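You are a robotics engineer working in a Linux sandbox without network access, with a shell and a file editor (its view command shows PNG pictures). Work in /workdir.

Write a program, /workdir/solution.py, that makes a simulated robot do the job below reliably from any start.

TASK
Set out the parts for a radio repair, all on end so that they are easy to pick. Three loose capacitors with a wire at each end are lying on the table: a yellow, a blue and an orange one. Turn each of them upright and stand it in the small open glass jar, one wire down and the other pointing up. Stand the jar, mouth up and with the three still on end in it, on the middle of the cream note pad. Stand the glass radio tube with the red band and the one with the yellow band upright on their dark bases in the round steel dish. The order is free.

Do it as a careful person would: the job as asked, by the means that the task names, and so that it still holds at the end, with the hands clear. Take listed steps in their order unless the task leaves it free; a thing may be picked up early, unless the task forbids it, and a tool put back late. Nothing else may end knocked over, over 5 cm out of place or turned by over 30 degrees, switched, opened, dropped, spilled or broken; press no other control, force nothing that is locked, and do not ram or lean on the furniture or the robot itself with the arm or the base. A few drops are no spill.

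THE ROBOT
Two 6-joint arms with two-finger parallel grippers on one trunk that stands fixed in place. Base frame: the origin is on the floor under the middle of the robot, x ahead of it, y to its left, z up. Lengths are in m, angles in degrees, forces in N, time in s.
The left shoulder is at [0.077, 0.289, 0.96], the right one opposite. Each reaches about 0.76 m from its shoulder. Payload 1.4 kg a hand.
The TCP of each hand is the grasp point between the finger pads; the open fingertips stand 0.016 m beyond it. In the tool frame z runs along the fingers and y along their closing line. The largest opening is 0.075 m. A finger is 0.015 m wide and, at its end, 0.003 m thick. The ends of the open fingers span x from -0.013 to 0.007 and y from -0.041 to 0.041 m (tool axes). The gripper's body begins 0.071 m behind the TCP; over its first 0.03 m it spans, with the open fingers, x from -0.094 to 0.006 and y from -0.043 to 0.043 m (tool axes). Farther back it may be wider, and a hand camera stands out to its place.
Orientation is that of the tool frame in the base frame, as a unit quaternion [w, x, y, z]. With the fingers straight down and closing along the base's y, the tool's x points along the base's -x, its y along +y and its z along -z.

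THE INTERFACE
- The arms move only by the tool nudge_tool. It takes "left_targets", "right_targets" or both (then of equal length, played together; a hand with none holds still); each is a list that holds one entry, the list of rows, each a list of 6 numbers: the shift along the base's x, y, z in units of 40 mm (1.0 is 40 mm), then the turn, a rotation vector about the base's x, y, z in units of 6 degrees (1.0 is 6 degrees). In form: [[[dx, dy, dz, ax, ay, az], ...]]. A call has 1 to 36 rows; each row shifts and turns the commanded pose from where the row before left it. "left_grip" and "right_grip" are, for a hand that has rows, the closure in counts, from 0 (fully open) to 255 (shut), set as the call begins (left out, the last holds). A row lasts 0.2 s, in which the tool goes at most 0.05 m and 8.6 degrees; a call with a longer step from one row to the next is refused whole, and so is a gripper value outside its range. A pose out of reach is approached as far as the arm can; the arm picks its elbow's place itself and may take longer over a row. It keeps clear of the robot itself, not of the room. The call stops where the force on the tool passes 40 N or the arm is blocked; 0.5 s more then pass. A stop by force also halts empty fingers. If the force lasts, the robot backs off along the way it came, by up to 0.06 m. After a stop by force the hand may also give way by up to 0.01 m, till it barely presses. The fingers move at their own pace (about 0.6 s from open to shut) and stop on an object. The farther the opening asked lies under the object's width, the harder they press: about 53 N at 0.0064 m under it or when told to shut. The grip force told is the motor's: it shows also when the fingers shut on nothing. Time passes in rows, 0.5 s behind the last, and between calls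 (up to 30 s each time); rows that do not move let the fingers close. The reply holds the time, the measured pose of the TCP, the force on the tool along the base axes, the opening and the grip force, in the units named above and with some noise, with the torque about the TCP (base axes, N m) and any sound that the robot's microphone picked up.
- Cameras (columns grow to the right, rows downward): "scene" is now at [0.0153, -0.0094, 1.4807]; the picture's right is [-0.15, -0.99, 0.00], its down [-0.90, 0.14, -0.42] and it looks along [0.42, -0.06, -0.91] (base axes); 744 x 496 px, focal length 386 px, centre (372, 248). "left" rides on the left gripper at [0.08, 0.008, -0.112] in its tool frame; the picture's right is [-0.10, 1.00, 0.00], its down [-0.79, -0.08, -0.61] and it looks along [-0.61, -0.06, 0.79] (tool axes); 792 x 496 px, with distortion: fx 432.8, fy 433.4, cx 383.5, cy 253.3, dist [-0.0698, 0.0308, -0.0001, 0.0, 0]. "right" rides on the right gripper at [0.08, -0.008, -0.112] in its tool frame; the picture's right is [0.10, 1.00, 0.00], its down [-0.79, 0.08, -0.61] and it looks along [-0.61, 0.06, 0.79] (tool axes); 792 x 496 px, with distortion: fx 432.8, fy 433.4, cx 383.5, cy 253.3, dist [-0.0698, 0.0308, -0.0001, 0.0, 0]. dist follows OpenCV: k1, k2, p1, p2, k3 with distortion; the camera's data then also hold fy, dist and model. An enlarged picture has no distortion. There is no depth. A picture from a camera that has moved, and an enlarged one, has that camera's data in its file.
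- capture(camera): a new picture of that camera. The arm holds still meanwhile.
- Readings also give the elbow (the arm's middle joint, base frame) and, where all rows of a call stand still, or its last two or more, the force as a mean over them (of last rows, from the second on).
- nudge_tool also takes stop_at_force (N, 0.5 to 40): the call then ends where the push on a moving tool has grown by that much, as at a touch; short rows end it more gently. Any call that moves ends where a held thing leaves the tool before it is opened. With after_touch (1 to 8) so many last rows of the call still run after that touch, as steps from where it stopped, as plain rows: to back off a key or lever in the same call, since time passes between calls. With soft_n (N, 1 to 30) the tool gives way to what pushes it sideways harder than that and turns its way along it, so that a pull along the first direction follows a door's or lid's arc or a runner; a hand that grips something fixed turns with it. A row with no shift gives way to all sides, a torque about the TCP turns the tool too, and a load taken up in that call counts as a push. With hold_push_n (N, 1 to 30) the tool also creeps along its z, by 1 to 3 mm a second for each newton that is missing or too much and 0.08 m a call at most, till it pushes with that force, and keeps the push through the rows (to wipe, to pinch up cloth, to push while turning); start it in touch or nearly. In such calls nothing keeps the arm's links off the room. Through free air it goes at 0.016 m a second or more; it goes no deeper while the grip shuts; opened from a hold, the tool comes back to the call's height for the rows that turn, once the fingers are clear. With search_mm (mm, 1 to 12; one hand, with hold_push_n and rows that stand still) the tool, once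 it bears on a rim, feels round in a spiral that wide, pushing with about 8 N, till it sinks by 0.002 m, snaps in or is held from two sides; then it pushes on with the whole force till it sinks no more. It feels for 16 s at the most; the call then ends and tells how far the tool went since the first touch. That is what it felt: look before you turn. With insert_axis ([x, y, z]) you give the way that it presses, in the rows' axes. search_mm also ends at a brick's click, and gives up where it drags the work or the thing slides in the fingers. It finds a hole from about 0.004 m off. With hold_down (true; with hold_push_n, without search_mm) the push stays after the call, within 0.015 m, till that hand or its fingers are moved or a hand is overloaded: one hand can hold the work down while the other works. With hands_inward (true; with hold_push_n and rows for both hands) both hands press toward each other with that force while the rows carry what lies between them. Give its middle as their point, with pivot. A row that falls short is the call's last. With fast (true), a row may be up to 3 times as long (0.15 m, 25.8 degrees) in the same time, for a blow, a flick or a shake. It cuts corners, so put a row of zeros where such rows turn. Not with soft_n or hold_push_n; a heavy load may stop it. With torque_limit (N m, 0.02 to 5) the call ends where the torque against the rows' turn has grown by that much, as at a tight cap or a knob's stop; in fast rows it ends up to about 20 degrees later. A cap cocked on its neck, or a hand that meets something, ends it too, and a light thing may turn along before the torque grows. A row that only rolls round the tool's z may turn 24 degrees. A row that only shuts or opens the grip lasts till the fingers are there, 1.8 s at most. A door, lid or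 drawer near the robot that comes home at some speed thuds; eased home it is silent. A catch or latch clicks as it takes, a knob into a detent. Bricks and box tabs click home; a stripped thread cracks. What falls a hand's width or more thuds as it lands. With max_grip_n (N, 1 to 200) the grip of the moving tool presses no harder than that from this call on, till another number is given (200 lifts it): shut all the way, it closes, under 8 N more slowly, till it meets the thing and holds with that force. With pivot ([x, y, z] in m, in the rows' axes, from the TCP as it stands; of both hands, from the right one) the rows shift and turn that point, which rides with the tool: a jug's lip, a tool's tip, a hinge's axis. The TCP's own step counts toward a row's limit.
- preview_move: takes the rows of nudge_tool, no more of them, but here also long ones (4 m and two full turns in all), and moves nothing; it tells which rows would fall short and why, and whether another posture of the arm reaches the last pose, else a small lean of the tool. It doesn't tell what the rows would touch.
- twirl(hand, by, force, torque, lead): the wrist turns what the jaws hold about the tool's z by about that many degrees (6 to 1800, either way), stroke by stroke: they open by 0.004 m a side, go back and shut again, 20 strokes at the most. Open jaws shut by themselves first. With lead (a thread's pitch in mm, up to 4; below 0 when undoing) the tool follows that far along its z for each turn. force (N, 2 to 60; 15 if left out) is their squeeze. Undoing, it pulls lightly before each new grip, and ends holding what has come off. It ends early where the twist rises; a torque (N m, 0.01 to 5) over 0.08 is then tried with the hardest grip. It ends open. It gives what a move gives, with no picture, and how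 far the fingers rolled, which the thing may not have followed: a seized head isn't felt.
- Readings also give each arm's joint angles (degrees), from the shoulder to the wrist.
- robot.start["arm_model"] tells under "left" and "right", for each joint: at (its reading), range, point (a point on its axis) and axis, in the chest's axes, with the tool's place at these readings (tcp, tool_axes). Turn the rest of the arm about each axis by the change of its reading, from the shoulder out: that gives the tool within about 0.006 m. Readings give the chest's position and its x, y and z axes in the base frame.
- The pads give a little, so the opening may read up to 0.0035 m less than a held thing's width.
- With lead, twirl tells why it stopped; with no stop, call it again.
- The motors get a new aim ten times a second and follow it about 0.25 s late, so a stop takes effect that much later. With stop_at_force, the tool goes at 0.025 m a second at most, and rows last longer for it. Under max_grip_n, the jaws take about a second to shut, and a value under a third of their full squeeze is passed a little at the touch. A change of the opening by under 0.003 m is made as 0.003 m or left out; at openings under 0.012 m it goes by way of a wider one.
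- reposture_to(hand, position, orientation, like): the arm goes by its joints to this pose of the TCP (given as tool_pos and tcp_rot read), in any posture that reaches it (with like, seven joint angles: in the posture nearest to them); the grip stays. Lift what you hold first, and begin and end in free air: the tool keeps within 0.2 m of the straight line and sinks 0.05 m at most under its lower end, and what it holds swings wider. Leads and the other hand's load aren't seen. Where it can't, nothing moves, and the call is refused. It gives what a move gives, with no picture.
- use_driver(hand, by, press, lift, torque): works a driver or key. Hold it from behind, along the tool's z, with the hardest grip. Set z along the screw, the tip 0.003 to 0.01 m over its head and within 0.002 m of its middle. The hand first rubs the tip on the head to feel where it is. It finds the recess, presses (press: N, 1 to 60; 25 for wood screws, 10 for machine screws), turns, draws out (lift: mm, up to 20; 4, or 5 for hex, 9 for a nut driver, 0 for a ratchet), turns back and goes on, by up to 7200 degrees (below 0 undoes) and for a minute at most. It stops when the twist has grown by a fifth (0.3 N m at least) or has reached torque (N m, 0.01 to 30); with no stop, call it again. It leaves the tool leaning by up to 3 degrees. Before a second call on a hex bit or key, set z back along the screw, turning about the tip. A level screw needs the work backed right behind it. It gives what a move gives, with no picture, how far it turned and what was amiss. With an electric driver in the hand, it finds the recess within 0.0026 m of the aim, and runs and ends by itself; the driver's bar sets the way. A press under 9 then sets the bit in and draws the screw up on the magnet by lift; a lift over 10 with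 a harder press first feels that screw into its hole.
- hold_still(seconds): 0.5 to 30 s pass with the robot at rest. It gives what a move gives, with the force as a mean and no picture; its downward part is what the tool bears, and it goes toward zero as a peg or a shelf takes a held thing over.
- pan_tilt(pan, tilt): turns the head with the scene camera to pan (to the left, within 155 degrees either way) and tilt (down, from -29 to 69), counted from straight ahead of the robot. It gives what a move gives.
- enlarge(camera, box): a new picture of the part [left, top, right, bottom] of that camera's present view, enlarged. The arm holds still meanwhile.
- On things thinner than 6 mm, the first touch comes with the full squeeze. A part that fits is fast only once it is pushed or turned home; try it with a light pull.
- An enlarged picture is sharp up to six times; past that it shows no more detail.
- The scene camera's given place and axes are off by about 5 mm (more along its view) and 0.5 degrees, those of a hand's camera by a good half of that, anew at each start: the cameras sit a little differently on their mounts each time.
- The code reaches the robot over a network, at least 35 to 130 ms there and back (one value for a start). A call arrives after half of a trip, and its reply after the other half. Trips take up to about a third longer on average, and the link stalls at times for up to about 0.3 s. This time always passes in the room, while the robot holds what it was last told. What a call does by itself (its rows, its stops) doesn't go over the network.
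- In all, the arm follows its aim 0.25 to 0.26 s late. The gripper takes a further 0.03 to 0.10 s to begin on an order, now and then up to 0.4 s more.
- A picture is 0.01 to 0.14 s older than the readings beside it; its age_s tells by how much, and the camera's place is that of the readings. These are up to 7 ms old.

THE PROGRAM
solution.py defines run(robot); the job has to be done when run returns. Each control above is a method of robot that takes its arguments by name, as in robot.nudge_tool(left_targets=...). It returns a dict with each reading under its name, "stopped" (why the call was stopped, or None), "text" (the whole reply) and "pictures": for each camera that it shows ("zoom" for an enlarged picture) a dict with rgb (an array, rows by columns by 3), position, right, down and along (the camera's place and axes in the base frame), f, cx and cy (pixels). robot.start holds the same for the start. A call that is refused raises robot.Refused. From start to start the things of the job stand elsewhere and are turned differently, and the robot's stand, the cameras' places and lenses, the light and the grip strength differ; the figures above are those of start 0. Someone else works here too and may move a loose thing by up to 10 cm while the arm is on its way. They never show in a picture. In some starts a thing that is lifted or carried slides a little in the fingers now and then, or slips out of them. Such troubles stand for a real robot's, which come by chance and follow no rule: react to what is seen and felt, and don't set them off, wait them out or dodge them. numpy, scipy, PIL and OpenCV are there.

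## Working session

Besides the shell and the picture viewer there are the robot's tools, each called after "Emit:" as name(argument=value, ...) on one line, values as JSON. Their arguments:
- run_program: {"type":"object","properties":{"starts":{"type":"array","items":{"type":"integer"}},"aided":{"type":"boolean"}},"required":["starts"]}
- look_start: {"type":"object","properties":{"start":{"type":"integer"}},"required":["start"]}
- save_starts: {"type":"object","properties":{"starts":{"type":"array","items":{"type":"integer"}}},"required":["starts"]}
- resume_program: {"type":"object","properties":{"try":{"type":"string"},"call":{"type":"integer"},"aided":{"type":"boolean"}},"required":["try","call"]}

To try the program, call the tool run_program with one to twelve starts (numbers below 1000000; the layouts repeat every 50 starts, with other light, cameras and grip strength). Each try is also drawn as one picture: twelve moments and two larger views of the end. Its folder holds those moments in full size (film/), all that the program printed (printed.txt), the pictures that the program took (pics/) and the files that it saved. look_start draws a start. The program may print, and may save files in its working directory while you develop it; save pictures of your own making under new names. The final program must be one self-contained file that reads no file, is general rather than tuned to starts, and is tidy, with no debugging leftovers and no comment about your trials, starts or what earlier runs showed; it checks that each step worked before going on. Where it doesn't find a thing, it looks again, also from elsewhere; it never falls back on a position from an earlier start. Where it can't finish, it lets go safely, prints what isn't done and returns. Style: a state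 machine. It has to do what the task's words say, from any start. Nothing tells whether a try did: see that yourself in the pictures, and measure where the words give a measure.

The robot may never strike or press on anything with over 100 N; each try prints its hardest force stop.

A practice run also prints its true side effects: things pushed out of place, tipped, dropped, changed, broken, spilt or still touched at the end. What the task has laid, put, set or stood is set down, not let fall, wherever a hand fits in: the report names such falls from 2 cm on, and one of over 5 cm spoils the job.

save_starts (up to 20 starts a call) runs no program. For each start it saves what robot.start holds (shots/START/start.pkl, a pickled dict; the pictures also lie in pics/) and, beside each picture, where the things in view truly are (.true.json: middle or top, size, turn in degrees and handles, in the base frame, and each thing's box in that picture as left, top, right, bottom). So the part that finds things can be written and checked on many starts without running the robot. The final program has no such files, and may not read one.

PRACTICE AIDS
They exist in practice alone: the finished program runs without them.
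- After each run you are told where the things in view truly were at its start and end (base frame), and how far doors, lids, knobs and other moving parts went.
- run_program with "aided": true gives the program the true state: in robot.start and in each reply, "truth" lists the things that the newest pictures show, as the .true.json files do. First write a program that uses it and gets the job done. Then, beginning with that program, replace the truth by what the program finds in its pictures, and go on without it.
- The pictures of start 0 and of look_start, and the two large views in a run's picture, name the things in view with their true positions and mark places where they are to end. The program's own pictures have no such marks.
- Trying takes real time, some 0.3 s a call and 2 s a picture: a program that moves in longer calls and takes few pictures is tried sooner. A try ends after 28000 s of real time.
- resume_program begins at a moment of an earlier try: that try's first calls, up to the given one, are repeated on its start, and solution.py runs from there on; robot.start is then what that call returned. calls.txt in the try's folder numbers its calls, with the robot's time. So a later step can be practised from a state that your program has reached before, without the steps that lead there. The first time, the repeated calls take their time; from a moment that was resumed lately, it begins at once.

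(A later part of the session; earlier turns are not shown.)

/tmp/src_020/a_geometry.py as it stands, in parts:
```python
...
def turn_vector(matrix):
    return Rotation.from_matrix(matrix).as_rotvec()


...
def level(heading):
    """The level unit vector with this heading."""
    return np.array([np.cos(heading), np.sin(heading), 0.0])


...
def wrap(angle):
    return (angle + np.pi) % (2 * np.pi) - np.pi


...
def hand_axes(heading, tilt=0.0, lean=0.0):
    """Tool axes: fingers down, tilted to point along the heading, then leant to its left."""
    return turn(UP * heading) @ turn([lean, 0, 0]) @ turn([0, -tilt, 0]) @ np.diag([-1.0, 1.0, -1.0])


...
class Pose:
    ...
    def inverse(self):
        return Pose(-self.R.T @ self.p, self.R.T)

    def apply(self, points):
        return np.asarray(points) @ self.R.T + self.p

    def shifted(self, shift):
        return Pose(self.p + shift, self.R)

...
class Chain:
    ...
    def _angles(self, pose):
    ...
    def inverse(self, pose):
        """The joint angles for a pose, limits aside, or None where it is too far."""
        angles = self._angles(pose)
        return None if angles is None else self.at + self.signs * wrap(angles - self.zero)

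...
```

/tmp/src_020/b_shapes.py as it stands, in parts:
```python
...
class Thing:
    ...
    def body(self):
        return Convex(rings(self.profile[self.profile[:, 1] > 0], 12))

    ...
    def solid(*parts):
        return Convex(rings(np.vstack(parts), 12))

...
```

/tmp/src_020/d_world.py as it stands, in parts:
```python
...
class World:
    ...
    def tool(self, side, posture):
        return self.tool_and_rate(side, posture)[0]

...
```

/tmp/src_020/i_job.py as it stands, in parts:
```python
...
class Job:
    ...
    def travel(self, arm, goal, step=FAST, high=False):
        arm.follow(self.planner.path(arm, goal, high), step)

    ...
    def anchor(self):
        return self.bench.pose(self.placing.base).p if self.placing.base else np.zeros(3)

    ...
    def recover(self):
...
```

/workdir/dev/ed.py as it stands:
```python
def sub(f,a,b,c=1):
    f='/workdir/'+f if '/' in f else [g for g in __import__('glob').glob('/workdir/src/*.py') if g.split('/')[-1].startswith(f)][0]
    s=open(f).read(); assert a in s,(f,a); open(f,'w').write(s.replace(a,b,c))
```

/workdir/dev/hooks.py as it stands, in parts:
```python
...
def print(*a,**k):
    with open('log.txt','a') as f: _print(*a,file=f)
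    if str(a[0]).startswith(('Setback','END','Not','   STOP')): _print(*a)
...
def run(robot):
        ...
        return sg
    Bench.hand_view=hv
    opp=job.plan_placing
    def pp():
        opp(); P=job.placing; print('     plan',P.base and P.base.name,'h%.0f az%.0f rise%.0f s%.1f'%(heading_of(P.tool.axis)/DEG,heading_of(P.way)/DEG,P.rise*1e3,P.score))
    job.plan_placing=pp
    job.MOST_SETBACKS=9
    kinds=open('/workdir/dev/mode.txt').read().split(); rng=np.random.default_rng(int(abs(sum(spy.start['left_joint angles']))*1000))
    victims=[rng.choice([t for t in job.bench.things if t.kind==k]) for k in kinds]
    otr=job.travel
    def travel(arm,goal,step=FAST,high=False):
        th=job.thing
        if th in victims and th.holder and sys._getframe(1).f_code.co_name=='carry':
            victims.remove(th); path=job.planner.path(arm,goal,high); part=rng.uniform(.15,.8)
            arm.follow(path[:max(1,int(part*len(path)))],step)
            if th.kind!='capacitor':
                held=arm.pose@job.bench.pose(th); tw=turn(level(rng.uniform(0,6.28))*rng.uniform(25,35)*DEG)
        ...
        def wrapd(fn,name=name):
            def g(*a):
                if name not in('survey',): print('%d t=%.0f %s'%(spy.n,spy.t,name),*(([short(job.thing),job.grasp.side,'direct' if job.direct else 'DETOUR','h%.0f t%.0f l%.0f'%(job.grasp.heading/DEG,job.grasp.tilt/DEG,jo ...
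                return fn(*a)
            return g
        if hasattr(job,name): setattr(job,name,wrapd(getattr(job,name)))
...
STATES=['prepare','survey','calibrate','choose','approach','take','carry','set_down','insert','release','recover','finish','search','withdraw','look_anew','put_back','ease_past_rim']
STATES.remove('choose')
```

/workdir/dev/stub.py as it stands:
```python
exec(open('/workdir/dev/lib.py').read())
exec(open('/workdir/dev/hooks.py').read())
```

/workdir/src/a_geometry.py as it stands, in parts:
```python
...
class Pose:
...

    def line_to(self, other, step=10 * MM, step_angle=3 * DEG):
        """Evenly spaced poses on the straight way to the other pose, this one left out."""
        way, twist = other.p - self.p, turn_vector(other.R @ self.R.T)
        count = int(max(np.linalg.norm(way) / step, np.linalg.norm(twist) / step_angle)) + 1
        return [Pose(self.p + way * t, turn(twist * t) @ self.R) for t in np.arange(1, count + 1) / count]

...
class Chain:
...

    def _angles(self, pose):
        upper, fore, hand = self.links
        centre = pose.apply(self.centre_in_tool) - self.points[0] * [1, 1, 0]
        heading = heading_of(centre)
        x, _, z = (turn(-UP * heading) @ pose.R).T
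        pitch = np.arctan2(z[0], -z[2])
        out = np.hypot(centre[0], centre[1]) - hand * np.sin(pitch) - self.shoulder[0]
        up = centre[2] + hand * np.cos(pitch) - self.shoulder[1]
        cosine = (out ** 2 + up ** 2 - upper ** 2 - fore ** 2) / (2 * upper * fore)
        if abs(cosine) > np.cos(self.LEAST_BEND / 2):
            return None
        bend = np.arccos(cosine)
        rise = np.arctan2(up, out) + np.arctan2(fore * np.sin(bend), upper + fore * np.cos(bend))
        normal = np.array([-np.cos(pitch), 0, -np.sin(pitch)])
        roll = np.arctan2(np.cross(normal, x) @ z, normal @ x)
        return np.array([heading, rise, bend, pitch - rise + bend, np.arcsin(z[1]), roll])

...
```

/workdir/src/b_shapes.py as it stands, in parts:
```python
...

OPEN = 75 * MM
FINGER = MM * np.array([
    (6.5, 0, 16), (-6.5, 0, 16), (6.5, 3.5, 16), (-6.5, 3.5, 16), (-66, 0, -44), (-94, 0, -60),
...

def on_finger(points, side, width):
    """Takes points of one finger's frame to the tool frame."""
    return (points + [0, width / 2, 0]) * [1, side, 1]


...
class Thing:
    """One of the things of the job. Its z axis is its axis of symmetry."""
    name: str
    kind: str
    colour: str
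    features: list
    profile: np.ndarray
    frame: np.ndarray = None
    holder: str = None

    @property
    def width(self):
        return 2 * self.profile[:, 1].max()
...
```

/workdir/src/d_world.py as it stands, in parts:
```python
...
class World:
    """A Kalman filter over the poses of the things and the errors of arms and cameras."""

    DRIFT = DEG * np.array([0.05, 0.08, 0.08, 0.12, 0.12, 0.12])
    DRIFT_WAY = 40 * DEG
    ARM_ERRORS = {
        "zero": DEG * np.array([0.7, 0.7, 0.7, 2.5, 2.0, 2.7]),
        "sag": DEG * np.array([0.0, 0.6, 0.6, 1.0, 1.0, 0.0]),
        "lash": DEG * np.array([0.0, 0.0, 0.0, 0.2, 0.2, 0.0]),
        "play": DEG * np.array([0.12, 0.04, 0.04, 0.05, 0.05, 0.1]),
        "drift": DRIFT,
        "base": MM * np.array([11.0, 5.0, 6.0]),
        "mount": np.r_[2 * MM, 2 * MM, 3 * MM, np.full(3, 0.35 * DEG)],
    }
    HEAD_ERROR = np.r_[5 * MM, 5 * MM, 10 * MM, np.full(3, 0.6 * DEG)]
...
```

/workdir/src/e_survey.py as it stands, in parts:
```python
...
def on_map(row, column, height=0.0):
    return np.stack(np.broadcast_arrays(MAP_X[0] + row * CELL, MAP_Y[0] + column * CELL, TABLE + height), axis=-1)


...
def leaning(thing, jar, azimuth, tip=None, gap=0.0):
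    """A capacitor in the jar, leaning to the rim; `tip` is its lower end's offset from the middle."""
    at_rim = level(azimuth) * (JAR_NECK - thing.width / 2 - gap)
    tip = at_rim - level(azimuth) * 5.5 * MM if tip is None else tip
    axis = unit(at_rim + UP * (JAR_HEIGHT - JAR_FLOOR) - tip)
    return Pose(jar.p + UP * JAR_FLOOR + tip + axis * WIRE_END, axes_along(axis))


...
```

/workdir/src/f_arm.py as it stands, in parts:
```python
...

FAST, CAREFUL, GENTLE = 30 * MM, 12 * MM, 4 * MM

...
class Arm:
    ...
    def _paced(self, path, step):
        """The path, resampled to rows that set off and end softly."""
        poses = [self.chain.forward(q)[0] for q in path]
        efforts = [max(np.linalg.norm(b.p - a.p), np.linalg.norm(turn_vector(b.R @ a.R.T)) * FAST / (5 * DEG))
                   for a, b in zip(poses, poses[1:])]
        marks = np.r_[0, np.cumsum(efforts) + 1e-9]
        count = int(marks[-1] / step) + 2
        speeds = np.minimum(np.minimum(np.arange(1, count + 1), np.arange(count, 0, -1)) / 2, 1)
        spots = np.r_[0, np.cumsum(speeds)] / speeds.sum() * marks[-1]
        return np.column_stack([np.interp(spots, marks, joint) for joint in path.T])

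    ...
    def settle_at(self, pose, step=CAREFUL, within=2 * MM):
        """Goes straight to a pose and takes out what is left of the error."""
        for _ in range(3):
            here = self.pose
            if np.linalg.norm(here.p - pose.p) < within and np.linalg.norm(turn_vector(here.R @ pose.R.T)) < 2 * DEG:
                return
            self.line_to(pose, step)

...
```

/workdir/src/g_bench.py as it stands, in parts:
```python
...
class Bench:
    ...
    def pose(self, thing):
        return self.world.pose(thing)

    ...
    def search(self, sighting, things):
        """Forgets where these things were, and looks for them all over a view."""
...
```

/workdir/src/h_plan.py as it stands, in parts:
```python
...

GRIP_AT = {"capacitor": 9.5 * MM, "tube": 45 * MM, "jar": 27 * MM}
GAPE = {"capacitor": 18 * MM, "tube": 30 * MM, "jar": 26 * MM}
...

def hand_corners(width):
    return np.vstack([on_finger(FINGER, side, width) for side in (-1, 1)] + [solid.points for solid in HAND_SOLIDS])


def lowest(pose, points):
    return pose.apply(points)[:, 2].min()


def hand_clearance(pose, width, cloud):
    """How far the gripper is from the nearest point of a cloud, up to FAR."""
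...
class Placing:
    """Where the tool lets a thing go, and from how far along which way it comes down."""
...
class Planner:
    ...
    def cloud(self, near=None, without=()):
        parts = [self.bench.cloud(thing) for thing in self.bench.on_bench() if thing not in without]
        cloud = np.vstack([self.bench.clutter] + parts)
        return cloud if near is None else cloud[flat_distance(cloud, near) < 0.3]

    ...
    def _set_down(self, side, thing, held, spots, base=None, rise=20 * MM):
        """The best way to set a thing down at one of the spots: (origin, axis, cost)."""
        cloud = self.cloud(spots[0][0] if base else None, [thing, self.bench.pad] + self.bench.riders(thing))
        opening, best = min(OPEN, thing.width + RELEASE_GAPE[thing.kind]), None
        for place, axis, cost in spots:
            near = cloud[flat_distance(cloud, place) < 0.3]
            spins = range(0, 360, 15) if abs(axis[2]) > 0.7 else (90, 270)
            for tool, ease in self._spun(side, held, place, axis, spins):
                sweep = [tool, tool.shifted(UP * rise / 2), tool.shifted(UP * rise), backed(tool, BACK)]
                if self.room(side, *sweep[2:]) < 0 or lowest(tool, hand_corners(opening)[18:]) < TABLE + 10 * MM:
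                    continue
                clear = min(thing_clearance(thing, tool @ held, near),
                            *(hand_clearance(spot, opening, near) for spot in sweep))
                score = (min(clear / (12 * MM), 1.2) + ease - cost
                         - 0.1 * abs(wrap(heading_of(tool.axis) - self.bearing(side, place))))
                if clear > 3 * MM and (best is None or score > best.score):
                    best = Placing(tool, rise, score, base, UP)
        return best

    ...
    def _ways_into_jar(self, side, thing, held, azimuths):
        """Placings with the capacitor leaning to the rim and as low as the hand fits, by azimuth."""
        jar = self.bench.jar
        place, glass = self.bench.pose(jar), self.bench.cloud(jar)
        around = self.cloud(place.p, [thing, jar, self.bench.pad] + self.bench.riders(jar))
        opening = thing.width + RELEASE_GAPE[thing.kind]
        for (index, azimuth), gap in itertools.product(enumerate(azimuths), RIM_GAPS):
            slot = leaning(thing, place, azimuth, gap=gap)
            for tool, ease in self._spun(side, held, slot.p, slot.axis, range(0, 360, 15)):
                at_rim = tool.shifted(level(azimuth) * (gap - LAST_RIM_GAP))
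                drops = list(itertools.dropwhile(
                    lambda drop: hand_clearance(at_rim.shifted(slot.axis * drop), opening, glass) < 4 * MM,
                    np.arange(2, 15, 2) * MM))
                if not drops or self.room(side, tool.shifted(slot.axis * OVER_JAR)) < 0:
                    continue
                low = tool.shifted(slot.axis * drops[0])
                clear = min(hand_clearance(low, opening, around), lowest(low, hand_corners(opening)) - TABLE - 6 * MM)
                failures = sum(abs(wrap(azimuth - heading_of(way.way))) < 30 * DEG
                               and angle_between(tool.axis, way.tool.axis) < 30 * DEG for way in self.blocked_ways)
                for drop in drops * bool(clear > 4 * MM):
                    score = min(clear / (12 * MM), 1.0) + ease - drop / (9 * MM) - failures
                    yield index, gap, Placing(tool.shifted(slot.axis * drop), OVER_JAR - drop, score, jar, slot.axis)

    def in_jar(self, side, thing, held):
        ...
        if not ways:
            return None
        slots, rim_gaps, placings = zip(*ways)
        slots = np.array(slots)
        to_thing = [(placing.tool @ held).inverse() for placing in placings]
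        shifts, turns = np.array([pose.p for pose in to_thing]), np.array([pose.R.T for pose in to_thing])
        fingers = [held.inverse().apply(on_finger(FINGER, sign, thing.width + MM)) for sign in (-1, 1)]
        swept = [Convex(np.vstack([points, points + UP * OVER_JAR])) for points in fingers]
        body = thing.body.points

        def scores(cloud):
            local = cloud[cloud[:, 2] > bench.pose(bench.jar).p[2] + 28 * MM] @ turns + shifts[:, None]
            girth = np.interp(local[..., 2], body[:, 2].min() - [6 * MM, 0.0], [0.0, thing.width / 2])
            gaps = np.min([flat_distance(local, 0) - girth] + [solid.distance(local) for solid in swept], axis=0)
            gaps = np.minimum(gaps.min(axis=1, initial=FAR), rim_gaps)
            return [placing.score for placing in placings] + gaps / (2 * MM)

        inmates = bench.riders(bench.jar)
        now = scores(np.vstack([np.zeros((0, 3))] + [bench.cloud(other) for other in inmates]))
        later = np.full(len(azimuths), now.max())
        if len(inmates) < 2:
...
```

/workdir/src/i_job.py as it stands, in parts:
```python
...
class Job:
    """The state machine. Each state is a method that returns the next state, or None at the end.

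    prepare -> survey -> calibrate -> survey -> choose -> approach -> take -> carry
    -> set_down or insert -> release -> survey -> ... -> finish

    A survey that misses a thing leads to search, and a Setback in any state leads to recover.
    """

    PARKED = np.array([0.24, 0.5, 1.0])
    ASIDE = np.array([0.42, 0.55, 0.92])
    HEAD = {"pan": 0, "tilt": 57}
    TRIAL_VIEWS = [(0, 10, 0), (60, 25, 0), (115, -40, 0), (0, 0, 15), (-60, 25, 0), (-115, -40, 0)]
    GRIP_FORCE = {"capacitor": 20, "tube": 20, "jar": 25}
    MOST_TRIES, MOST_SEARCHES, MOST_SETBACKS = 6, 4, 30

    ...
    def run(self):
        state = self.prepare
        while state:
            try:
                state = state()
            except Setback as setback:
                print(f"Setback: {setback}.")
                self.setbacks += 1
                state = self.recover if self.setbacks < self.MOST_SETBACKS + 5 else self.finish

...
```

```bash
cd /workdir && cat > /tmp/e.py <<'E'
exec(open('/workdir/dev/ed.py').read())
sub('i','''    prepare -> survey -> calibrate -> survey -> choose -> approach -> take -> carry
    -> set_down or insert -> release -> survey -> ... -> finish

    A survey that misses a thing leads to search, and a Setback in any state leads to recover.
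''','''    prepare -> survey -> calibrate -> survey -> choose -> approach -> take -> grip -> carry
    -> set_down or insert -> release -> survey -> choose -> ... -> finish

    A survey that misses a thing leads to search. A failure in any state leads to recover, and
    from there to withdraw (the hand is empty), look_anew or put_back (it still holds the thing).
''')
sub('i','''            except Setback as setback:
                print(f"Setback: {setback}.")
''','''            except Exception as failure:
                print(f"Setback: {failure}.")
''')
sub('dev/hooks.py',"""                return fn(*a)
""","""                try: return fn(*a)
                except Setback: raise
                except Exception: print('Not caught before:',traceback.format_exc()[-900:]); raise
""")
sub('dev/hooks.py',"""    victims=[""","""    if 'last' in kinds:
        kinds.remove('last'); ound=job.undone
        job.undone=lambda: sorted(ound(),key=lambda t:t.kind=='jar')
    victims=[""")
sub('dev/hooks.py',"""                if name not in('survey',): print""","""                if name not in('survey','choose','grip'): print""")
sub('dev/hooks.py',"STATES.remove('choose')","STATES.append('grip')")
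E
python3 /tmp/e.py; cat src/*.py | awk 'length>115 {print NR": "length": "$0}'; python3 -c "import pyflakes" ; python3 -c "import pycodestyle"
```

```text
209: 117:         gaps = [np.linalg.norm(np.maximum([x - front, abs(abs(y) - middle) - half_width, z - top], 0), axis=0) - skin
1016: 122:         return on_map(4 * rows, 4 * columns, heights), cv2.distanceTransform(bench & (1 - foreign), cv2.DIST_L2, 3) * CELL
1108: 117:             if np.linalg.norm(here.p - pose.p) < within and np.linalg.norm(turn_vector(here.R @ pose.R.T)) < 2 * DEG:
1329: 116:     return np.vstack([on_finger(FINGER, side, width) for side in (-1, 1)] + [solid.points for solid in HAND_SOLIDS])
1372: 122:         return (self.side, self.thing) == (other.side, other.thing) and abs(wrap(self.heading - other.heading)) < 20 * DEG
1446: 121:         for end, tilt, skew, lean, tight in itertools.product(ends, tilts, skews, (0, -8, 8, -16, 16), {False, any_way}):
1505: 117:         spots = [(middle + level(outward + off * DEG) * 27 * MM, UP, abs(off) / 400) for off in range(-180, 180, 30)]
1524: 118:                 clear = min(hand_clearance(low, opening, around), lowest(low, hand_corners(opening)) - TABLE - 6 * MM)
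1529: 117:                     yield index, gap, Placing(tool.shifted(slot.axis * drop), OVER_JAR - drop, score, jar, slot.axis)
1556: 123:             beside = np.array([np.minimum(now, scores(leaning(thing, bench.pose(bench.jar), azimuth).apply(thing.surface)))
1808: 116:         return self.target.shifted(self.anchor() + self.placing.way * above) @ self.bench.pose(self.thing).inverse()
2048: 117:         self.travel(arm, Pose(self.ASIDE * [1, sign, 1], hand_axes(30 * DEG * sign, self.grasp.tilt)), 1.5 * CAREFUL)Traceback (most recent call last):
  File "<string>", line 1, in <module>
    import pyflakes
ModuleNotFoundError: No module named 'pyflakes'
Traceback (most recent call last):
  File "<string>", line 1, in <module>
    import pycodestyle
ModuleNotFoundError: No module named 'pycodestyle'
```

```bash
cd /workdir && cat > /tmp/e.py <<'E'
exec(open('/workdir/dev/ed.py').read())
sub('a','''        gaps = [np.linalg.norm(np.maximum([x - front, abs(abs(y) - middle) - half_width, z - top], 0), axis=0) - skin
                for middle, front, half_width, top, skin in self.BODY_BOXES]
        return (np.array(gaps) - self.HAND_BALLS[:, 3]).min()
''','''        gaps = []
        for middle, front, half_width, top, skin in self.BODY_BOXES:
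            outside = np.maximum([x - front, abs(abs(y) - middle) - half_width, z - top], 0)
            gaps.append(np.linalg.norm(outside, axis=0) - skin - self.HAND_BALLS[:, 3])
        return np.min(gaps)
''')
sub('a','''    def _angles(self, pose):
''','''    def _angles(self, pose):
        """The closed-form inverse, in angles that count from the stretched arm."""
''')
sub('a','''    def line_to(self, other, step=10 * MM''','''    def angle_to(self, other):
        return np.linalg.norm(turn_vector(other.R @ self.R.T))

    def line_to(self, other, step=10 * MM''')
sub('e','''        return on_map(4 * rows, 4 * columns, heights), cv2.distanceTransform(bench & (1 - foreign), cv2.DIST_L2, 3) * CELL
''','''        room = cv2.distanceTransform(bench & (1 - foreign), cv2.DIST_L2, 3) * CELL
        return on_map(4 * rows, 4 * columns, heights), room
''')
sub('f','''            here = self.pose
            if np.linalg.norm(here.p - pose.p) < within and np.linalg.norm(turn_vector(here.R @ pose.R.T)) < 2 * DEG:
''','''            if np.linalg.norm(self.pose.p - pose.p) < within and self.pose.angle_to(pose) < 2 * DEG:
''')
sub('f','''        efforts = [max(np.linalg.norm(b.p - a.p), np.linalg.norm(turn_vector(b.R @ a.R.T)) * FAST / (5 * DEG))
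                   for a, b in zip(poses, poses[1:])]
''','''        efforts = [max(np.linalg.norm(b.p - a.p), a.angle_to(b) * FAST / (5 * DEG))
                   for a, b in zip(poses, poses[1:])]
''')
sub('f','FAST, CAREFUL, GENTLE = 30 * MM, 12 * MM, 4 * MM','FAST, CAREFUL, GENTLE = 30 * MM, 12 * MM, 4 * MM  # the way of one row')
sub('b','''OPEN = 75 * MM
FINGER = MM''','''# The gripper in the tool frame; the points of a finger count from its inner face.
OPEN = 75 * MM
FINGER = MM''')
sub('b','''

def on_finger(''','''HAND_BODY = np.vstack([solid.points for solid in HAND_SOLIDS])


def on_finger(''')
sub('b','''    """One of the things of the job. Its z axis is its axis of symmetry."""''','''    """One of the things of the job. Its z axis is its axis of symmetry.

    `frame` holds its axes, or None while it is not found; `holder` is the hand that has it.
    """''')
sub('h','''    return np.vstack([on_finger(FINGER, side, width) for side in (-1, 1)] + [solid.points for solid in HAND_SOLIDS])
''','''    return np.vstack([on_finger(FINGER, side, width) for side in (-1, 1)] + [HAND_BODY])
''')
sub('h','lowest(tool, hand_corners(opening)[18:])','lowest(tool, HAND_BODY)')
sub('h','''        return (self.side, self.thing) == (other.side, other.thing) and abs(wrap(self.heading - other.heading)) < 20 * DEG
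''','''        return ((self.side, self.thing) == (other.side, other.thing)
                and abs(wrap(self.heading - other.heading)) < 20 * DEG)
''')
sub('h','''        for end, tilt, skew, lean, tight in itertools.product(ends, tilts, skews, (0, -8, 8, -16, 16), {False, any_way}):
''','''        leans, tights = (0, -8, 8, -16, 16), (False, True) if any_way else (False,)
        for end, tilt, skew, lean, tight in itertools.product(ends, tilts, skews, leans, tights):
''')
sub('h','''        spots = [(middle + level(outward + off * DEG) * 27 * MM, UP, abs(off) / 400) for off in range(-180, 180, 30)]
''','''        spots = [(middle + level(outward + off * DEG) * 27 * MM, UP, abs(off) / 400)
                 for off in range(-180, 180, 30)]
''')
sub('h','''                clear = min(hand_clearance(low, opening, around), lowest(low, hand_corners(opening)) - TABLE - 6 * MM)
''','''                clear = min(hand_clearance(low, opening, around),
                            lowest(low, hand_corners(opening)) - TABLE - 6 * MM)
                if clear <= 4 * MM:
                    continue
''')
sub('h','''                for drop in drops * bool(clear > 4 * MM):
''','''                for drop in drops:
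''')
sub('h','''                    yield index, gap, Placing(tool.shifted(slot.axis * drop), OVER_JAR - drop, score, jar, slot.axis)
''','''                    raised = tool.shifted(slot.axis * drop)
                    yield index, gap, Placing(raised, OVER_JAR - drop, score, jar, slot.axis)
''')
sub('h','''            beside = np.array([np.minimum(now, scores(leaning(thing, bench.pose(bench.jar), azimuth).apply(thing.surface)))
                               for azimuth in azimuths])
''','''            beside = np.array([np.minimum(now, scores(leaning(thing, jar, azimuth).apply(thing.surface)))
                               for azimuth in azimuths])
''')
sub('h','''        body = thing.body.points

        def scores(cloud):
            local = cloud[cloud[:, 2] > bench.pose(bench.jar).p[2] + 28 * MM] @ turns + shifts[:, None]
''','''        body, jar = thing.body.points, bench.pose(bench.jar)

        def scores(cloud):
            local = cloud[cloud[:, 2] > jar.p[2] + 28 * MM] @ turns + shifts[:, None]
''')
s=open('/workdir/src/h_plan.py').read()
a=s.index('GRIP_AT ='); b=s.index('\n\ndef hand_corners')
s=s[:a]+'''# Where along its axis a thing is gripped, and how much wider than it the fingers stand.
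GRIP_AT = {"capacitor": 9.5 * MM, "tube": 45 * MM, "jar": 27 * MM}
GAPE = {"capacitor": 18 * MM, "tube": 30 * MM, "jar": 26 * MM}
RELEASE_GAPE = {"capacitor": 6 * MM, "tube": 16 * MM, "jar": 20 * MM}
TIGHT_GAPE = 12 * MM

# A capacitor's distance from the jar's rim on its way in, and when it is let go.
RIM_GAPS = (5.5 * MM, 3.5 * MM)
LAST_RIM_GAP = 2 * MM

OVER_ALL = TABLE + 125 * MM
OVER_JAR = 72 * MM
BACK = 45 * MM
FAR = 30 * MM
'''+s[b:]
open('/workdir/src/h_plan.py','w').write(s)
sub('i','''        return self.target.shifted(self.anchor() + self.placing.way * above) @ self.bench.pose(self.thing).inverse()
''','''        target = self.target.shifted(self.anchor() + self.placing.way * above)
        return target @ self.bench.pose(self.thing).inverse()
''')
sub('i','''        self.travel(arm, Pose(self.ASIDE * [1, sign, 1], hand_axes(30 * DEG * sign, self.grasp.tilt)), 1.5 * CAREFUL)
''','''        aside = Pose(self.ASIDE * [1, sign, 1], hand_axes(30 * DEG * sign, self.grasp.tilt))
        self.travel(arm, aside, 1.5 * CAREFUL)
''')
sub('d','''    DRIFT_WAY = 40 * DEG
    ARM_ERRORS''','''    DRIFT_WAY = 40 * DEG
    # The spread of an arm's errors: five kinds for each joint, its base's place, its camera's mount.
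    ARM_ERRORS''')
E
python3 /tmp/e.py; cat src/*.py > /tmp/all.py; awk 'length>115 {print NR": "length": "$0}' /tmp/all.py; cat > dev/unused.py <<'E'
import ast,sys,re,collections
s=open(sys.argv[1]).read(); t=ast.parse(s)
use=collections.Counter(); defs=[]
for n in ast.walk(t):
    if isinstance(n,ast.Name) and isinstance(n.ctx,ast.Load): use[n.id]+=1
    if isinstance(n,ast.Attribute) and isinstance(n.ctx,ast.Load): use[n.attr]+=1
    if isinstance(n,ast.keyword): use['kw:'+str(n.arg)]+=1
    if isinstance(n,(ast.FunctionDef,ast.ClassDef)): defs.append(n.name)
    if isinstance(n,ast.Name) and isinstance(n.ctx,ast.Store): defs.append(n.id)
    if isinstance(n,ast.Attribute) and isinstance(n.ctx,ast.Store): defs.append(n.attr)
    if isinstance(n,(ast.Import,ast.ImportFrom)): defs+=[(a.asname or a.name) for a in n.names]
print('unused',sorted({d for d in defs if not use[d]}))
for f in ast.walk(t):
    if isinstance(f,ast.FunctionDef):
        loads={n.id for n in ast.walk(f) if isinstance(n,ast.Name) and isinstance(n.ctx,ast.Load)}
        st={n.id for n in ast.walk(f) if isinstance(n,ast.Name) and isinstance(n.ctx,ast.Store)}|{a.arg for a in f.args.args}
        x=st-loads-{'_','self'}
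        if x: print(f.name,x)
E
python3 dev/unused.py /tmp/all.py; wc -l /tmp/all.py; echo last > dev/mode.txt
```

```text
unused ['_', '__getitem__', '__init__', '__matmul__']
2094 /tmp/all.py
```

```bash
cd /workdir && echo "last tube" > dev/mode.txt
```

```text
(no output)
```

Emit:
run_program(starts=[56,63,54,61,72,75], aided=true)

```text
start 56: the program ran to its end; ended at 563 s after 292 calls; force stops 0; side effects: none; picture: runs/021_start56/film.png
truly, at the start (base frame, m): electrolytic capacitor middle [0.453, 0.254, 0.766], turned -104.0 degrees; nut jar top [0.362, 0.074, 0.764], turned -16.0 degrees; dipped film capacitor middle [0.377, -0.076, 0.767], turned 35.0 degrees; polyester capacitor middle [0.517, 0.052, 0.765], turned -111.0 degrees; small glass jar middle [0.362, 0.074, 0.786], turned -16.0 degrees; stock list pad middle [0.433, 0.401, 0.762], turned -136.0 degrees; six-volt radio tube middle [0.469, -0.075, 0.802], turned -7.0 degrees; dish top [0.433, -0.326, 0.774], turned -113.0 degrees; four-volt radio tube middle [0.541, -0.164, 0.807], turned 23.0 degrees; steel parts dish middle [0.433, -0.326, 0.781], turned -113.0 degrees; jar lid middle [0.62, 0.35, 0.766], turned -90.0 degrees
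truly, at the end (base frame, m): electrolytic capacitor middle [0.442, 0.409, 0.815], turned 142.0 degrees; nut jar top [0.437, 0.401, 0.768], turned 60.0 degrees; dipped film capacitor middle [0.432, 0.401, 0.808], turned -50.0 degrees; polyester capacitor middle [0.445, 0.394, 0.819], turned -135.0 degrees; small glass jar middle [0.437, 0.401, 0.79], turned 60.0 degrees; stock list pad middle [0.433, 0.401, 0.762], turned -136.0 degrees; six-volt radio tube middle [0.459, -0.328, 0.816], turned 134.0 degrees; dish top [0.433, -0.326, 0.774], turned -113.0 degrees; four-volt radio tube middle [0.412, -0.311, 0.821], turned -1.0 degrees; steel parts dish middle [0.433, -0.326, 0.781], turned -113.0 degrees; sponge middle [0.55, -0.49, 0.776]
truly, parts that move: tester test key slides from 0 (shut) to 2 (open) mm: -0 at the start, -0 to -0 on the way, -0 at the end; tester range dial turns from 0 (shut) to 120 (open) degrees: 0 at the start, 0 to 0 on the way, 0 at the end; parts scale tare button slides from 0 (shut) to 2 (open) mm: -0 at the start, -0 to -0 on the way, -0 at the end; top steel drawer chest drawer slides from 0 (shut) to 315 (open) mm: 0 at the start, 0 to 0 on the way, 0 at the end; second steel drawer chest drawer slides from 0 (shut) to 315 (open) mm: 0 at the start, 0 to 0 on the way, 0 at the end; left sprung contact slides from 0 (shut) to 1 (open) mm: -0 at the start, -0 to -0 on the way, -0 at the end
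Not a fault: test lets go of tube with the red band at [ 475.5 -237.8  822. ] call 46
Setback: test drop.
Setback: the yellow capacitor met something on its way into the jar.
END jar-pad [ 4  0 28] caps [-5  0 44]/114 [ 5  8 51]/96 [ 8 -7 55]/69 tubes [26 -2 35]/0 [-21  15  40]/0
END calls 292 t 563.2 real 863 {'pan_tilt': 1, 'nudge_tool': 703, 'enlarge': 20, 'capture': 95}

start 63: the program ran to its end; ended at 643 s after 336 calls; force stops 0; side effects: none; picture: runs/021_start63/film.png
truly, at the start (base frame, m): electrolytic capacitor middle [0.505, 0.085, 0.766], turned 50.0 degrees; nut jar top [0.531, -0.057, 0.764], turned -178.0 degrees; dipped film capacitor middle [0.416, -0.124, 0.767], turned -87.0 degrees; polyester capacitor middle [0.635, 0.147, 0.765], turned 95.0 degrees; small glass jar middle [0.531, -0.057, 0.786], turned -178.0 degrees; stock list pad middle [0.484, 0.338, 0.762], turned -17.0 degrees; six-volt radio tube middle [0.611, -0.132, 0.802], turned 159.0 degrees; steel parts dish middle [0.472, -0.286, 0.781], turned 160.0 degrees
truly, at the end (base frame, m): electrolytic capacitor middle [0.494, 0.336, 0.81], turned -122.0 degrees; nut jar top [0.486, 0.339, 0.768], turned -125.0 degrees; dipped film capacitor middle [0.484, 0.347, 0.814], turned 135.0 degrees; polyester capacitor middle [0.481, 0.332, 0.809], turned -56.0 degrees; small glass jar middle [0.486, 0.339, 0.79], turned -125.0 degrees; stock list pad middle [0.484, 0.338, 0.762], turned -17.0 degrees; six-volt radio tube middle [0.474, -0.307, 0.816], turned -75.0 degrees; dish top [0.472, -0.286, 0.774], turned 160.0 degrees; four-volt radio tube middle [0.5, -0.283, 0.821], turned -22.0 degrees; steel parts dish middle [0.472, -0.286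, 0.781], turned 160.0 degrees; sponge middle [0.6, -0.54, 0.776]
truly, parts that move: tester test key slides from 0 (shut) to 2 (open) mm: -0 at the start, -0 to -0 on the way, -0 at the end; tester range dial turns from 0 (shut) to 120 (open) degrees: 0 at the start, 0 to 0 on the way, 0 at the end; parts scale tare button slides from 0 (shut) to 2 (open) mm: -0 at the start, -0 to -0 on the way, -0 at the end; right sprung contact slides from 0 (shut) to 1 (open) mm: -0 at the start, -0 to -0 on the way, -0 at the end
Not a fault: test lets go of tube with the red band at [ 573.3 -187.1  825.6] call 46
Setback: test drop.
END jar-pad [ 2  1 28] caps [-2  8 50]/80 [ 8 -3 46]/109 [-5 -7 45]/108 tubes [  2 -21  35]/0 [28  3 40]/0
END calls 336 t 643.0 real 923 {'pan_tilt': 1, 'nudge_tool': 747, 'enlarge': 20, 'capture': 106}

start 54: the program ran to its end; ended at 652 s after 324 calls; force stops 0; side effects: none; picture: runs/021_start54/film.png
truly, at the start (base frame, m): electrolytic capacitor middle [0.383, 0.038, 0.766], turned -160.0 degrees; nut jar top [0.574, 0.095, 0.764], turned 74.0 degrees; dipped film capacitor middle [0.353, -0.096, 0.767], turned 86.0 degrees; polyester capacitor middle [0.449, 0.156, 0.765], turned 177.0 degrees; small glass jar middle [0.574, 0.095, 0.786], turned 74.0 degrees; stock list pad middle [0.492, 0.326, 0.762], turned -107.0 degrees; six-volt radio tube middle [0.578, -0.123, 0.802], turned 7.0 degrees; dish top [0.402, -0.352, 0.774], turned -179.0 degrees; four-volt radio tube middle [0.514, -0.221, 0.807], turned -50.0 degrees; steel parts dish middle [0.402, -0.352, 0.781], turned -179.0 degrees; old paper capacitor middle [0.635, -0.235, 0.768], turned -80.0 degrees; large carbon resistor middle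 [0.635, 0.0, 0.764], turned -82.0 degrees; film resistor middle [0.685, -0.035, 0.764], turned -102.0 degrees; tester test key middle [0.741, -0.234, 0.8], slid to -0.0 (shut 0.0, open 0.002); tester range dial middle [0.743, -0.284, 0.808], turned to 0.0 degrees (shut 0.0, open 120.0); sponge middle [0.55, -0.54, 0.776]
truly, at the end (base frame, m): electrolytic capacitor middle [0.488, 0.323, 0.81], turned -74.0 degrees; nut jar top [0.495, 0.328, 0.768], turned 125.0 degrees; dipped film capacitor middle [0.502, 0.324, 0.814], turned -59.0 degrees; polyester capacitor middle [0.5, 0.337, 0.811], turned -24.0 degrees; small glass jar middle [0.495, 0.328, 0.79], turned 125.0 degrees; stock list pad middle [0.492, 0.326, 0.762], turned -107.0 degrees; six-volt radio tube middle [0.402, -0.374, 0.816], turned 59.0 degrees; dish top [0.402, -0.352, 0.774], turned -179.0 degrees; four-volt radio tube middle [0.433, -0.356, 0.821], turned -75.0 degrees; steel parts dish middle [0.402, -0.352, 0.781], turned -179.0 degrees; sponge middle [0.55, -0.54, 0.776]
truly, parts that move: tester test key slides from 0 (shut) to 2 (open) mm: -0 at the start, -0 to -0 on the way, -0 at the end; tester range dial turns from 0 (shut) to 120 (open) degrees: 0 at the start, 0 to 0 on the way, 0 at the end; left sprung contact slides from 0 (shut) to 1 (open) mm: -0 at the start, -0 to -0 on the way, -0 at the end; parts scale tare button slides from 0 (shut) to 2 (open) mm: -0 at the start, -0 to -0 on the way, -0 at the end; right sprung contact slides from 0 (shut) to 1 (open) mm: -0 at the start, -0 to -0 on the way, -0 at the end; top steel drawer chest drawer slides from 0 (shut) to 315 (open) mm: 0 at the start, 0 to 0 on the way, 0 at the end; second steel drawer chest drawer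 slides from 0 (shut) to 315 (open) mm: 0 at the start, 0 to 0 on the way, 0 at the end; case lid turns from 0 (shut) to 150 (open) degrees: -0 at the start, -0 to -0 on the way, -0 at the end
Not a fault: test lets go of tube with the red band at [ 577.4 -124.3  846.5] call 46
Setback: test drop.
Setback: the yellow capacitor met something on its way into the jar.
END jar-pad [ 3  2 28] caps [ 7 -4 50]/77 [-7 -5 46]/68 [ 5  9 47]/67 tubes [  0 -22  35]/0 [31 -4 40]/0
END calls 324 t 652.3 real 932 {'pan_tilt': 1, 'nudge_tool': 759, 'enlarge': 20, 'capture': 104}

start 61: the program ran to its end; ended at 673 s after 338 calls; force stops 0; side effects: none; picture: runs/021_start61/film.png
truly, at the start (base frame, m): electrolytic capacitor middle [0.442, -0.06, 0.766], turned -32.0 degrees; nut jar top [0.45, 0.037, 0.764], turned -47.0 degrees; dipped film capacitor middle [0.503, -0.167, 0.767], turned 27.0 degrees; polyester capacitor middle [0.579, -0.029, 0.765], turned -58.0 degrees; small glass jar middle [0.45, 0.037, 0.786], turned -47.0 degrees; stock list pad middle [0.454, 0.246, 0.762], turned 15.0 degrees; six-volt radio tube middle [0.582, -0.216, 0.802], turned -80.0 degrees; dish top [0.475, -0.355, 0.774], turned 25.0 degrees; four-volt radio tube middle [0.637, -0.299, 0.807], turned 89.0 degrees; steel parts dish middle [0.475, -0.355, 0.781], turned 25.0 degrees; old paper capacitor middle [0.685, -0.285, 0.768], turned -80.0 degrees
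truly, at the end (base frame, m): electrolytic capacitor middle [0.464, 0.242, 0.815], turned 168.0 degrees; nut jar top [0.455, 0.246, 0.768], turned 34.0 degrees; dipped film capacitor middle [0.453, 0.254, 0.814], turned -111.0 degrees; polyester capacitor middle [0.449, 0.237, 0.814], turned 58.0 degrees; small glass jar middle [0.455, 0.246, 0.79], turned 34.0 degrees; stock list pad middle [0.454, 0.246, 0.762], turned 15.0 degrees; six-volt radio tube middle [0.499, -0.356, 0.816], turned -104.0 degrees; dish top [0.475, -0.355, 0.774], turned 25.0 degrees; four-volt radio tube middle [0.476, -0.327, 0.821], turned -31.0 degrees; steel parts dish middle [0.475, -0.355, 0.781], turned 25.0 degrees; sponge middle [0.6, -0.59, 0.776]
truly, parts that move: tester test key slides from 0 (shut) to 2 (open) mm: -0 at the start, -0 to -0 on the way, -0 at the end; tester range dial turns from 0 (shut) to 120 (open) degrees: 0 at the start, 0 to 0 on the way, 0 at the end; parts scale tare button slides from 0 (shut) to 2 (open) mm: -0 at the start, -0 to -0 on the way, -0 at the end; right sprung contact slides from 0 (shut) to 1 (open) mm: -0 at the start, -0 to -0 on the way, -0 at the end; left sprung contact slides from 0 (shut) to 1 (open) mm: -0 at the start, -0 to -0 on the way, -0 at the end; top steel drawer chest drawer slides from 0 (shut) to 315 (open) mm: 0 at the start, 0 to 0 on the way, 0 at the end
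Not a fault: test lets go of tube with the yellow band at [ 571.2 -312.4  874. ] call 115
Setback: test drop.
END jar-pad [ 1  0 28] caps [-2  8 50]/78 [ 9 -4 51]/92 [-6 -9 50]/87 tubes [24 -1 35]/0 [ 1 28 40]/0
END calls 338 t 673.1 real 927 {'pan_tilt': 1, 'nudge_tool': 737, 'enlarge': 19, 'capture': 117}

start 72: the program ran to its end; ended at 466 s after 243 calls; force stops 0; side effects: none; picture: runs/021_start72/film.png
truly, at the start (base frame, m): electrolytic capacitor middle [0.422, 0.135, 0.766], turned 142.0 degrees; nut jar top [0.426, 0.059, 0.764], turned 82.0 degrees; dipped film capacitor middle [0.452, -0.038, 0.767], turned -26.0 degrees; polyester capacitor middle [0.584, 0.085, 0.765], turned -47.0 degrees; small glass jar middle [0.426, 0.059, 0.786], turned 82.0 degrees; stock list pad middle [0.512, 0.36, 0.762], turned -155.0 degrees; six-volt radio tube middle [0.572, -0.06, 0.802], turned 88.0 degrees; dish top [0.542, -0.314, 0.774], turned 118.0 degrees; four-volt radio tube middle [0.624, -0.095, 0.807], turned -98.0 degrees; steel parts dish middle [0.542, -0.314, 0.781], turned 118.0 degrees; old paper capacitor middle [0.685, -0.185, 0.768], turned -80.0 degrees
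truly, at the end (base frame, m): electrolytic capacitor middle [0.523, 0.362, 0.814], turned 28.0 degrees; nut jar top [0.514, 0.358, 0.768], turned 114.0 degrees; dipped film capacitor middle [0.512, 0.352, 0.81], turned 152.0 degrees; polyester capacitor middle [0.51, 0.368, 0.815], turned -64.0 degrees; small glass jar middle [0.514, 0.358, 0.79], turned 114.0 degrees; stock list pad middle [0.512, 0.36, 0.762], turned -155.0 degrees; six-volt radio tube middle [0.568, -0.311, 0.816], turned 11.0 degrees; dish top [0.542, -0.314, 0.774], turned 118.0 degrees; four-volt radio tube middle [0.531, -0.333, 0.821], turned -88.0 degrees; steel parts dish middle [0.542, -0.314, 0.781], turned 118.0 degrees; sponge middle [0.6, -0.49, 0.776]
truly, parts that move: tester test key slides from 0 (shut) to 2 (open) mm: -0 at the start, -0 to -0 on the way, -0 at the end; tester range dial turns from 0 (shut) to 120 (open) degrees: 0 at the start, 0 to 0 on the way, 0 at the end; parts scale tare button slides from 0 (shut) to 2 (open) mm: -0 at the start, -0 to -0 on the way, -0 at the end
Not a fault: test lets go of tube with the red band at [ 581.4 -182.8  830.2] call 46
Setback: test drop.
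END jar-pad [ 2 -2 28] caps [-2 -6 46]/71 [ 9  4 50]/93 [-4 10 51]/97 tubes [26  3 35]/0 [-11 -19  40]/0
END calls 243 t 465.9 real 658 {'pan_tilt': 1, 'nudge_tool': 526, 'enlarge': 16, 'capture': 80}

start 75: the program ran to its end; ended at 499 s after 256 calls; force stops 0; side effects: none; picture: runs/021_start75/film.png
truly, at the start (base frame, m): electrolytic capacitor middle [0.39, 0.037, 0.766], turned -168.0 degrees; nut jar top [0.454, -0.059, 0.764], turned 30.0 degrees; dipped film capacitor middle [0.472, -0.219, 0.767], turned -130.0 degrees; polyester capacitor middle [0.555, -0.001, 0.765], turned -92.0 degrees; small glass jar middle [0.454, -0.059, 0.786], turned 30.0 degrees; stock list pad middle [0.453, 0.261, 0.762], turned -50.0 degrees; six-volt radio tube middle [0.549, -0.103, 0.802], turned -99.0 degrees; dish top [0.474, -0.413, 0.774], turned -125.0 degrees; four-volt radio tube middle [0.543, -0.226, 0.807], turned -60.0 degrees; steel parts dish middle [0.474, -0.413, 0.781], turned -125.0 degrees; old paper capacitor middle [0.635, -0.285, 0.768], turned -80.0 degrees; jar lid middle [0.62, 0.25, 0.766], turned -90.0 degrees
truly, at the end (base frame, m): electrolytic capacitor middle [0.465, 0.259, 0.815], turned -6.0 degrees; nut jar top [0.456, 0.261, 0.768], turned 75.0 degrees; dipped film capacitor middle [0.455, 0.27, 0.812], turned 11.0 degrees; polyester capacitor middle [0.453, 0.253, 0.809], turned -47.0 degrees; small glass jar middle [0.456, 0.261, 0.79], turned 75.0 degrees; stock list pad middle [0.453, 0.261, 0.762], turned -50.0 degrees; six-volt radio tube middle [0.5, -0.416, 0.816], turned 39.0 degrees; dish top [0.474, -0.413, 0.774], turned -125.0 degrees; four-volt radio tube middle [0.455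, -0.433, 0.821], turned -56.0 degrees; steel parts dish middle [0.474, -0.413, 0.781], turned -125.0 degrees; sponge middle [0.55, -0.59, 0.776]
truly, parts that move: tester test key slides from 0 (shut) to 2 (open) mm: -0 at the start, -0 to -0 on the way, -0 at the end; tester range dial turns from 0 (shut) to 120 (open) degrees: 0 at the start, 0 to 0 on the way, 0 at the end; left sprung contact slides from 0 (shut) to 1 (open) mm: -0 at the start, -0 to -0 on the way, -0 at the end; parts scale tare button slides from 0 (shut) to 2 (open) mm: -0 at the start, -0 to -0 on the way, -0 at the end; top steel drawer chest drawer slides from 0 (shut) to 315 (open) mm: 0 at the start, 0 to 0 on the way, 0 at the end
Not a fault: test lets go of tube with the red band at [ 513.8 -401.4  886.5] call 46
Setback: test drop.
Setback: the tube with the red band is not seen where it should be.
Setback: the tube with the red band is not seen where it should be.
END jar-pad [ 3  0 28] caps [-1  9 48]/107 [ 9 -2 51]/98 [-3 -8 45]/71 tubes [26 -3 35]/0 [-19 -20  40]/0
END calls 256 t 498.6 real 707 {'pan_tilt': 1, 'nudge_tool': 567, 'enlarge': 22, 'capture': 80}
```

```bash
cd /workdir && grep -h "END jar-pad" runs/01[3-9]*/printed.txt runs/02*/printed.txt | python3 -c "
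import sys,re,collections
C=collections.Counter()
for l in sys.stdin:
    v=re.findall(r'\[([^\]]*)\]',l)
    for k,x in zip('oby',v[1:4]): C[k,int(float(x.split()[2]))]+=1
for k in 'oby': print(k,sorted((z,n) for (a,z),n in C.items() if a==k))
"; ls runs/021_start56/film | tail -4; ls runs/021_start56/pics | tail -12; grep -n -A45 "approach cY" runs/021_start56/log.txt | cut -c1-170 | head -70
```

```text
o [(9, 3), (44, 1), (45, 6), (46, 6), (48, 2), (49, 4), (50, 21), (51, 7)]
b [(2, 3), (8, 3), (46, 12), (47, 7), (48, 2), (49, 1), (50, 12), (51, 10)]
y [(1, 1), (7, 3), (28, 1), (45, 2), (46, 2), (47, 2), (48, 4), (50, 10), (51, 22), (55, 1), (56, 2)]
08_320s.png
09_404s.png
10_479s.png
11_563s.png
318_left.json
318_left.png
320_left.json
320_left.png
323_left.json
323_left.png
328_left.json
328_left.png
331_zoom.json
331_zoom.png
332_zoom.json
332_zoom.png
131:198 t=389 approach cY left direct h0 t40 l8
132-   201 look l found cY cY(8.7 6.8 -0.1) jar(7.4 6.1 -0.5)
133-   203 look l found cB,cO,cY,jar cY(8.7 6.9 -0.1) jar(7.5 6.2 -0.5)
134-203 t=404 take
135-   205 look l found cB,cY,jar MISSED cO cY(8.7 6.9 -0.1) jar(7.5 6.2 -0.5)
136-     touch 209 [ 2.  -0.6  1.1]
137-   212 look l found cB,jar,cY MISSED cO cY(9.3 6.1 -0.6 tilt 90/7) jar(7.5 6.2 -0.5)
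138-212 t=418 carry w 9.3
139-     plan jar h-107 az60 rise58 s1.0
140-   215 look l found cB,cO,jar,cY cY(7.5 6.5 1.4 tilt 6/96) jar(7.4 6.2 -0.5)
141-   216 look l found cB,cO cY(7.4 6.6 1.4 tilt 6/96) jar(7.4 6.2 -0.5)
142-   216 look l found cB,cO cY(7.4 6.6 1.4 tilt 6/96) jar(7.3 6.2 -0.5)
143-216 t=433 insert
144-     plan jar h-107 az60 rise64 s0.7
145-   218 look l found cY cY(7.6 4.9 0.3 tilt 7/97) jar(7.3 6.2 -0.5)
146-     feel 220 [-1.4 -0.3  0.8]
147-     feel 221 [-0.8 -2.2  0.6]
148-     feel 222 [ 0.4 -0.4  3.3]
149-   223 look l found cY cY(8.3 4.7 0.3 tilt 7/97) jar(7.4 6.2 -0.5)
150-     feel 225 [ 1.3 -2.7 11.4]
151-225 t=447 ease_past_rim
152-     feel 229 [0.5 0.1 1.2]
153-   230 look l found cY cY(7.8 5.0 -0.3 tilt 6/96) jar(12.4 10.2 -0.5)
154-     feel 232 [ 1.5 -1.3  3.9]
155-     feel 234 [ 2.1 -2.   9.5]
156-234 t=460 ease_past_rim
157-     feel 237 [ 2.3 -1.4  9. ]
158-Setback: the yellow capacitor met something on its way into the jar.
159-237 t=466 recover
160-238 t=468 look_anew
161-   243 survey changed ['cB', 'jar', 'cB', 'cO'] lost [] cB(8.3 7.0 0.5 tilt 5/97) jar(6.9 5.8 -0.0) cB(8.3 7.0 0.5 tilt 5/97) cO(6.6 6.7 1.8 tilt 30/114)
162-243 t=480 carry w 9.2
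163-     plan jar h-85 az-160 rise60 s0.2
164-   246 look l found cB,cO,jar,cY cY(7.8 5.9 0.1 tilt 7/88) jar(7.4 5.7 -0.1)
165-   247 look l found cB,cO,jar cY(7.8 6.0 0.3 tilt 7/88) jar(7.8 5.6 -0.1)
166-   247 look l found cB,cO,jar cY(7.8 6.0 0.5 tilt 7/88) jar(7.8 5.5 -0.1)
167-247 t=490 insert
168-     plan jar h-85 az-160 rise60 s-0.0
169-   249 look l found cY cY(8.9 3.5 -0.1 tilt 7/90) jar(7.8 5.5 -0.1)
170-     feel 251 [-0.8 -0.3 -0.7]
171-     feel 252 [ 0.3 -1.   0.4]
172-     feel 253 [-1.4 -0.  -1.3]
173-   254 look l found cY cY(9.6 4.8 -1.2 tilt 7/89) jar(7.8 5.5 -0.1)
174-     feel 255 [ 0.4  2.4 -1.1]
175-   256 look l found cY cY(10.6 5.1 -1.0 tilt 7/90) jar(7.8 5.5 -0.1)
176-     feel 257 [ 1.   0.6 -1. ]
```

```bash
cd /workdir && sed -n 177,200p runs/021_start56/log.txt | cut -c1-170; grep -l -E "caps .*\] */?[0-9]* \[[-0-9 ]* 5[3-9]\]" runs/0[12]*/printed.txt; cat dev/crop.py; python3 - <<'E'
import cv2,numpy as np
a=cv2.imread('runs/021_start56/film.png'); print(a.shape)
ims=[cv2.imread('runs/021_start56/pics/%s.png'%n) for n in('328_left','332_zoom','331_zoom')]
print([i.shape for i in ims])
E
```

```text
     feel 258 [ 0.3  0.  -0.4]
259 t=506 release
   263 look l found cB,cO,cY,jar cY(6.0 6.4 -5.6 tilt 6/80) jar(7.5 6.2 -0.1)
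   263 look l found cB,cO,cY,jar cY(7.1 6.0 -5.4 tilt 6/80) jar(7.5 6.2 -0.1)
   266 survey changed [] lost [] 
266 t=517 approach jar left direct h-68 t48 l0
   269 look l found cB,cO,cY,jar,tR,tY,dish jar(6.8 6.5 -0.2) jar(6.8 6.5 -0.2)
   271 look l found cB,cO,cY,jar,tR,tY surprise 18 jar(6.9 6.5 -0.3) jar(6.9 6.5 -0.3)
271 t=530 take
   273 look l found cB,cO,cY,jar,tY jar(6.9 6.4 -0.4) jar(6.9 6.4 -0.4)
   279 look l found tY,jar MISSED tR jar(9.4 5.9 -0.4 tilt 2/1) jar(9.4 5.9 -0.4 tilt 2/1)
279 t=542 carry w 46.9
     plan note pad h16 az0 rise20 s1.7
   281 look l found pad,jar jar(5.3 12.1 -1.2 tilt 1/0) pad(6.5 10.3 -0.1)
281 t=549 set_down
   284 look l found pad,jar jar(5.6 12.7 -1.4 tilt 0/1) pad(6.5 10.3 -0.1)
     touch 286 [ 1.9  0.6 -0.2]
286 t=555 release
   289 look l found pad MISSED jar jar(4.6 10.9 0.0) pad(6.4 10.1 -0.0)
   292 survey changed ['cB', 'cO', 'cY'] lost [] cB(6.1 11.1 -1.9 tilt 15/96) cO(5.3 9.7 2.1 tilt 31/114) cY(9.8 13.6 -5.3 tilt 14/69)
292 t=563 finish
END jar-pad [ 4  0 28] caps [-5  0 44]/114 [ 5  8 51]/96 [ 8 -7 55]/69 tubes [26 -2 35]/0 [-21  15  40]/0
END calls 292 t 563.2 real 863 {'pan_tilt': 1, 'nudge_tool': 703, 'enlarge': 20, 'capture': 95}
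runs/016_start1/printed.txt
runs/018_start24/printed.txt
runs/021_start56/printed.txt
import sys,cv2,numpy as np
# crop.py cols scale x0 y0 x1 y1 files...
cols=int(sys.argv[1]); sc=float(sys.argv[2]); x0,y0,x1,y1=map(int,sys.argv[3:7]); fs=sys.argv[7:]
ims=[cv2.resize(cv2.imread(f)[y0:y1,x0:x1],None,fx=sc,fy=sc,interpolation=cv2.INTER_CUBIC) for f in fs]
H,W=ims[0].shape[:2]; o=np.zeros(((len(ims)+cols-1)//cols*H,cols*W,3),np.uint8)
for k,(i,f) in enumerate(zip(ims,fs)):
    cv2.putText(i,f.split('_start')[-1][:-4],(4,14),0,.5,(255,0,255),1); o[k//cols*H:k//cols*H+i.shape[0],k%cols*W:k%cols*W+i.shape[1]]=i
cv2.imwrite('/workdir/v.png',o)
(1000, 1280, 3)
[(496, 792, 3), (496, 744, 3), (496, 744, 3)]
```

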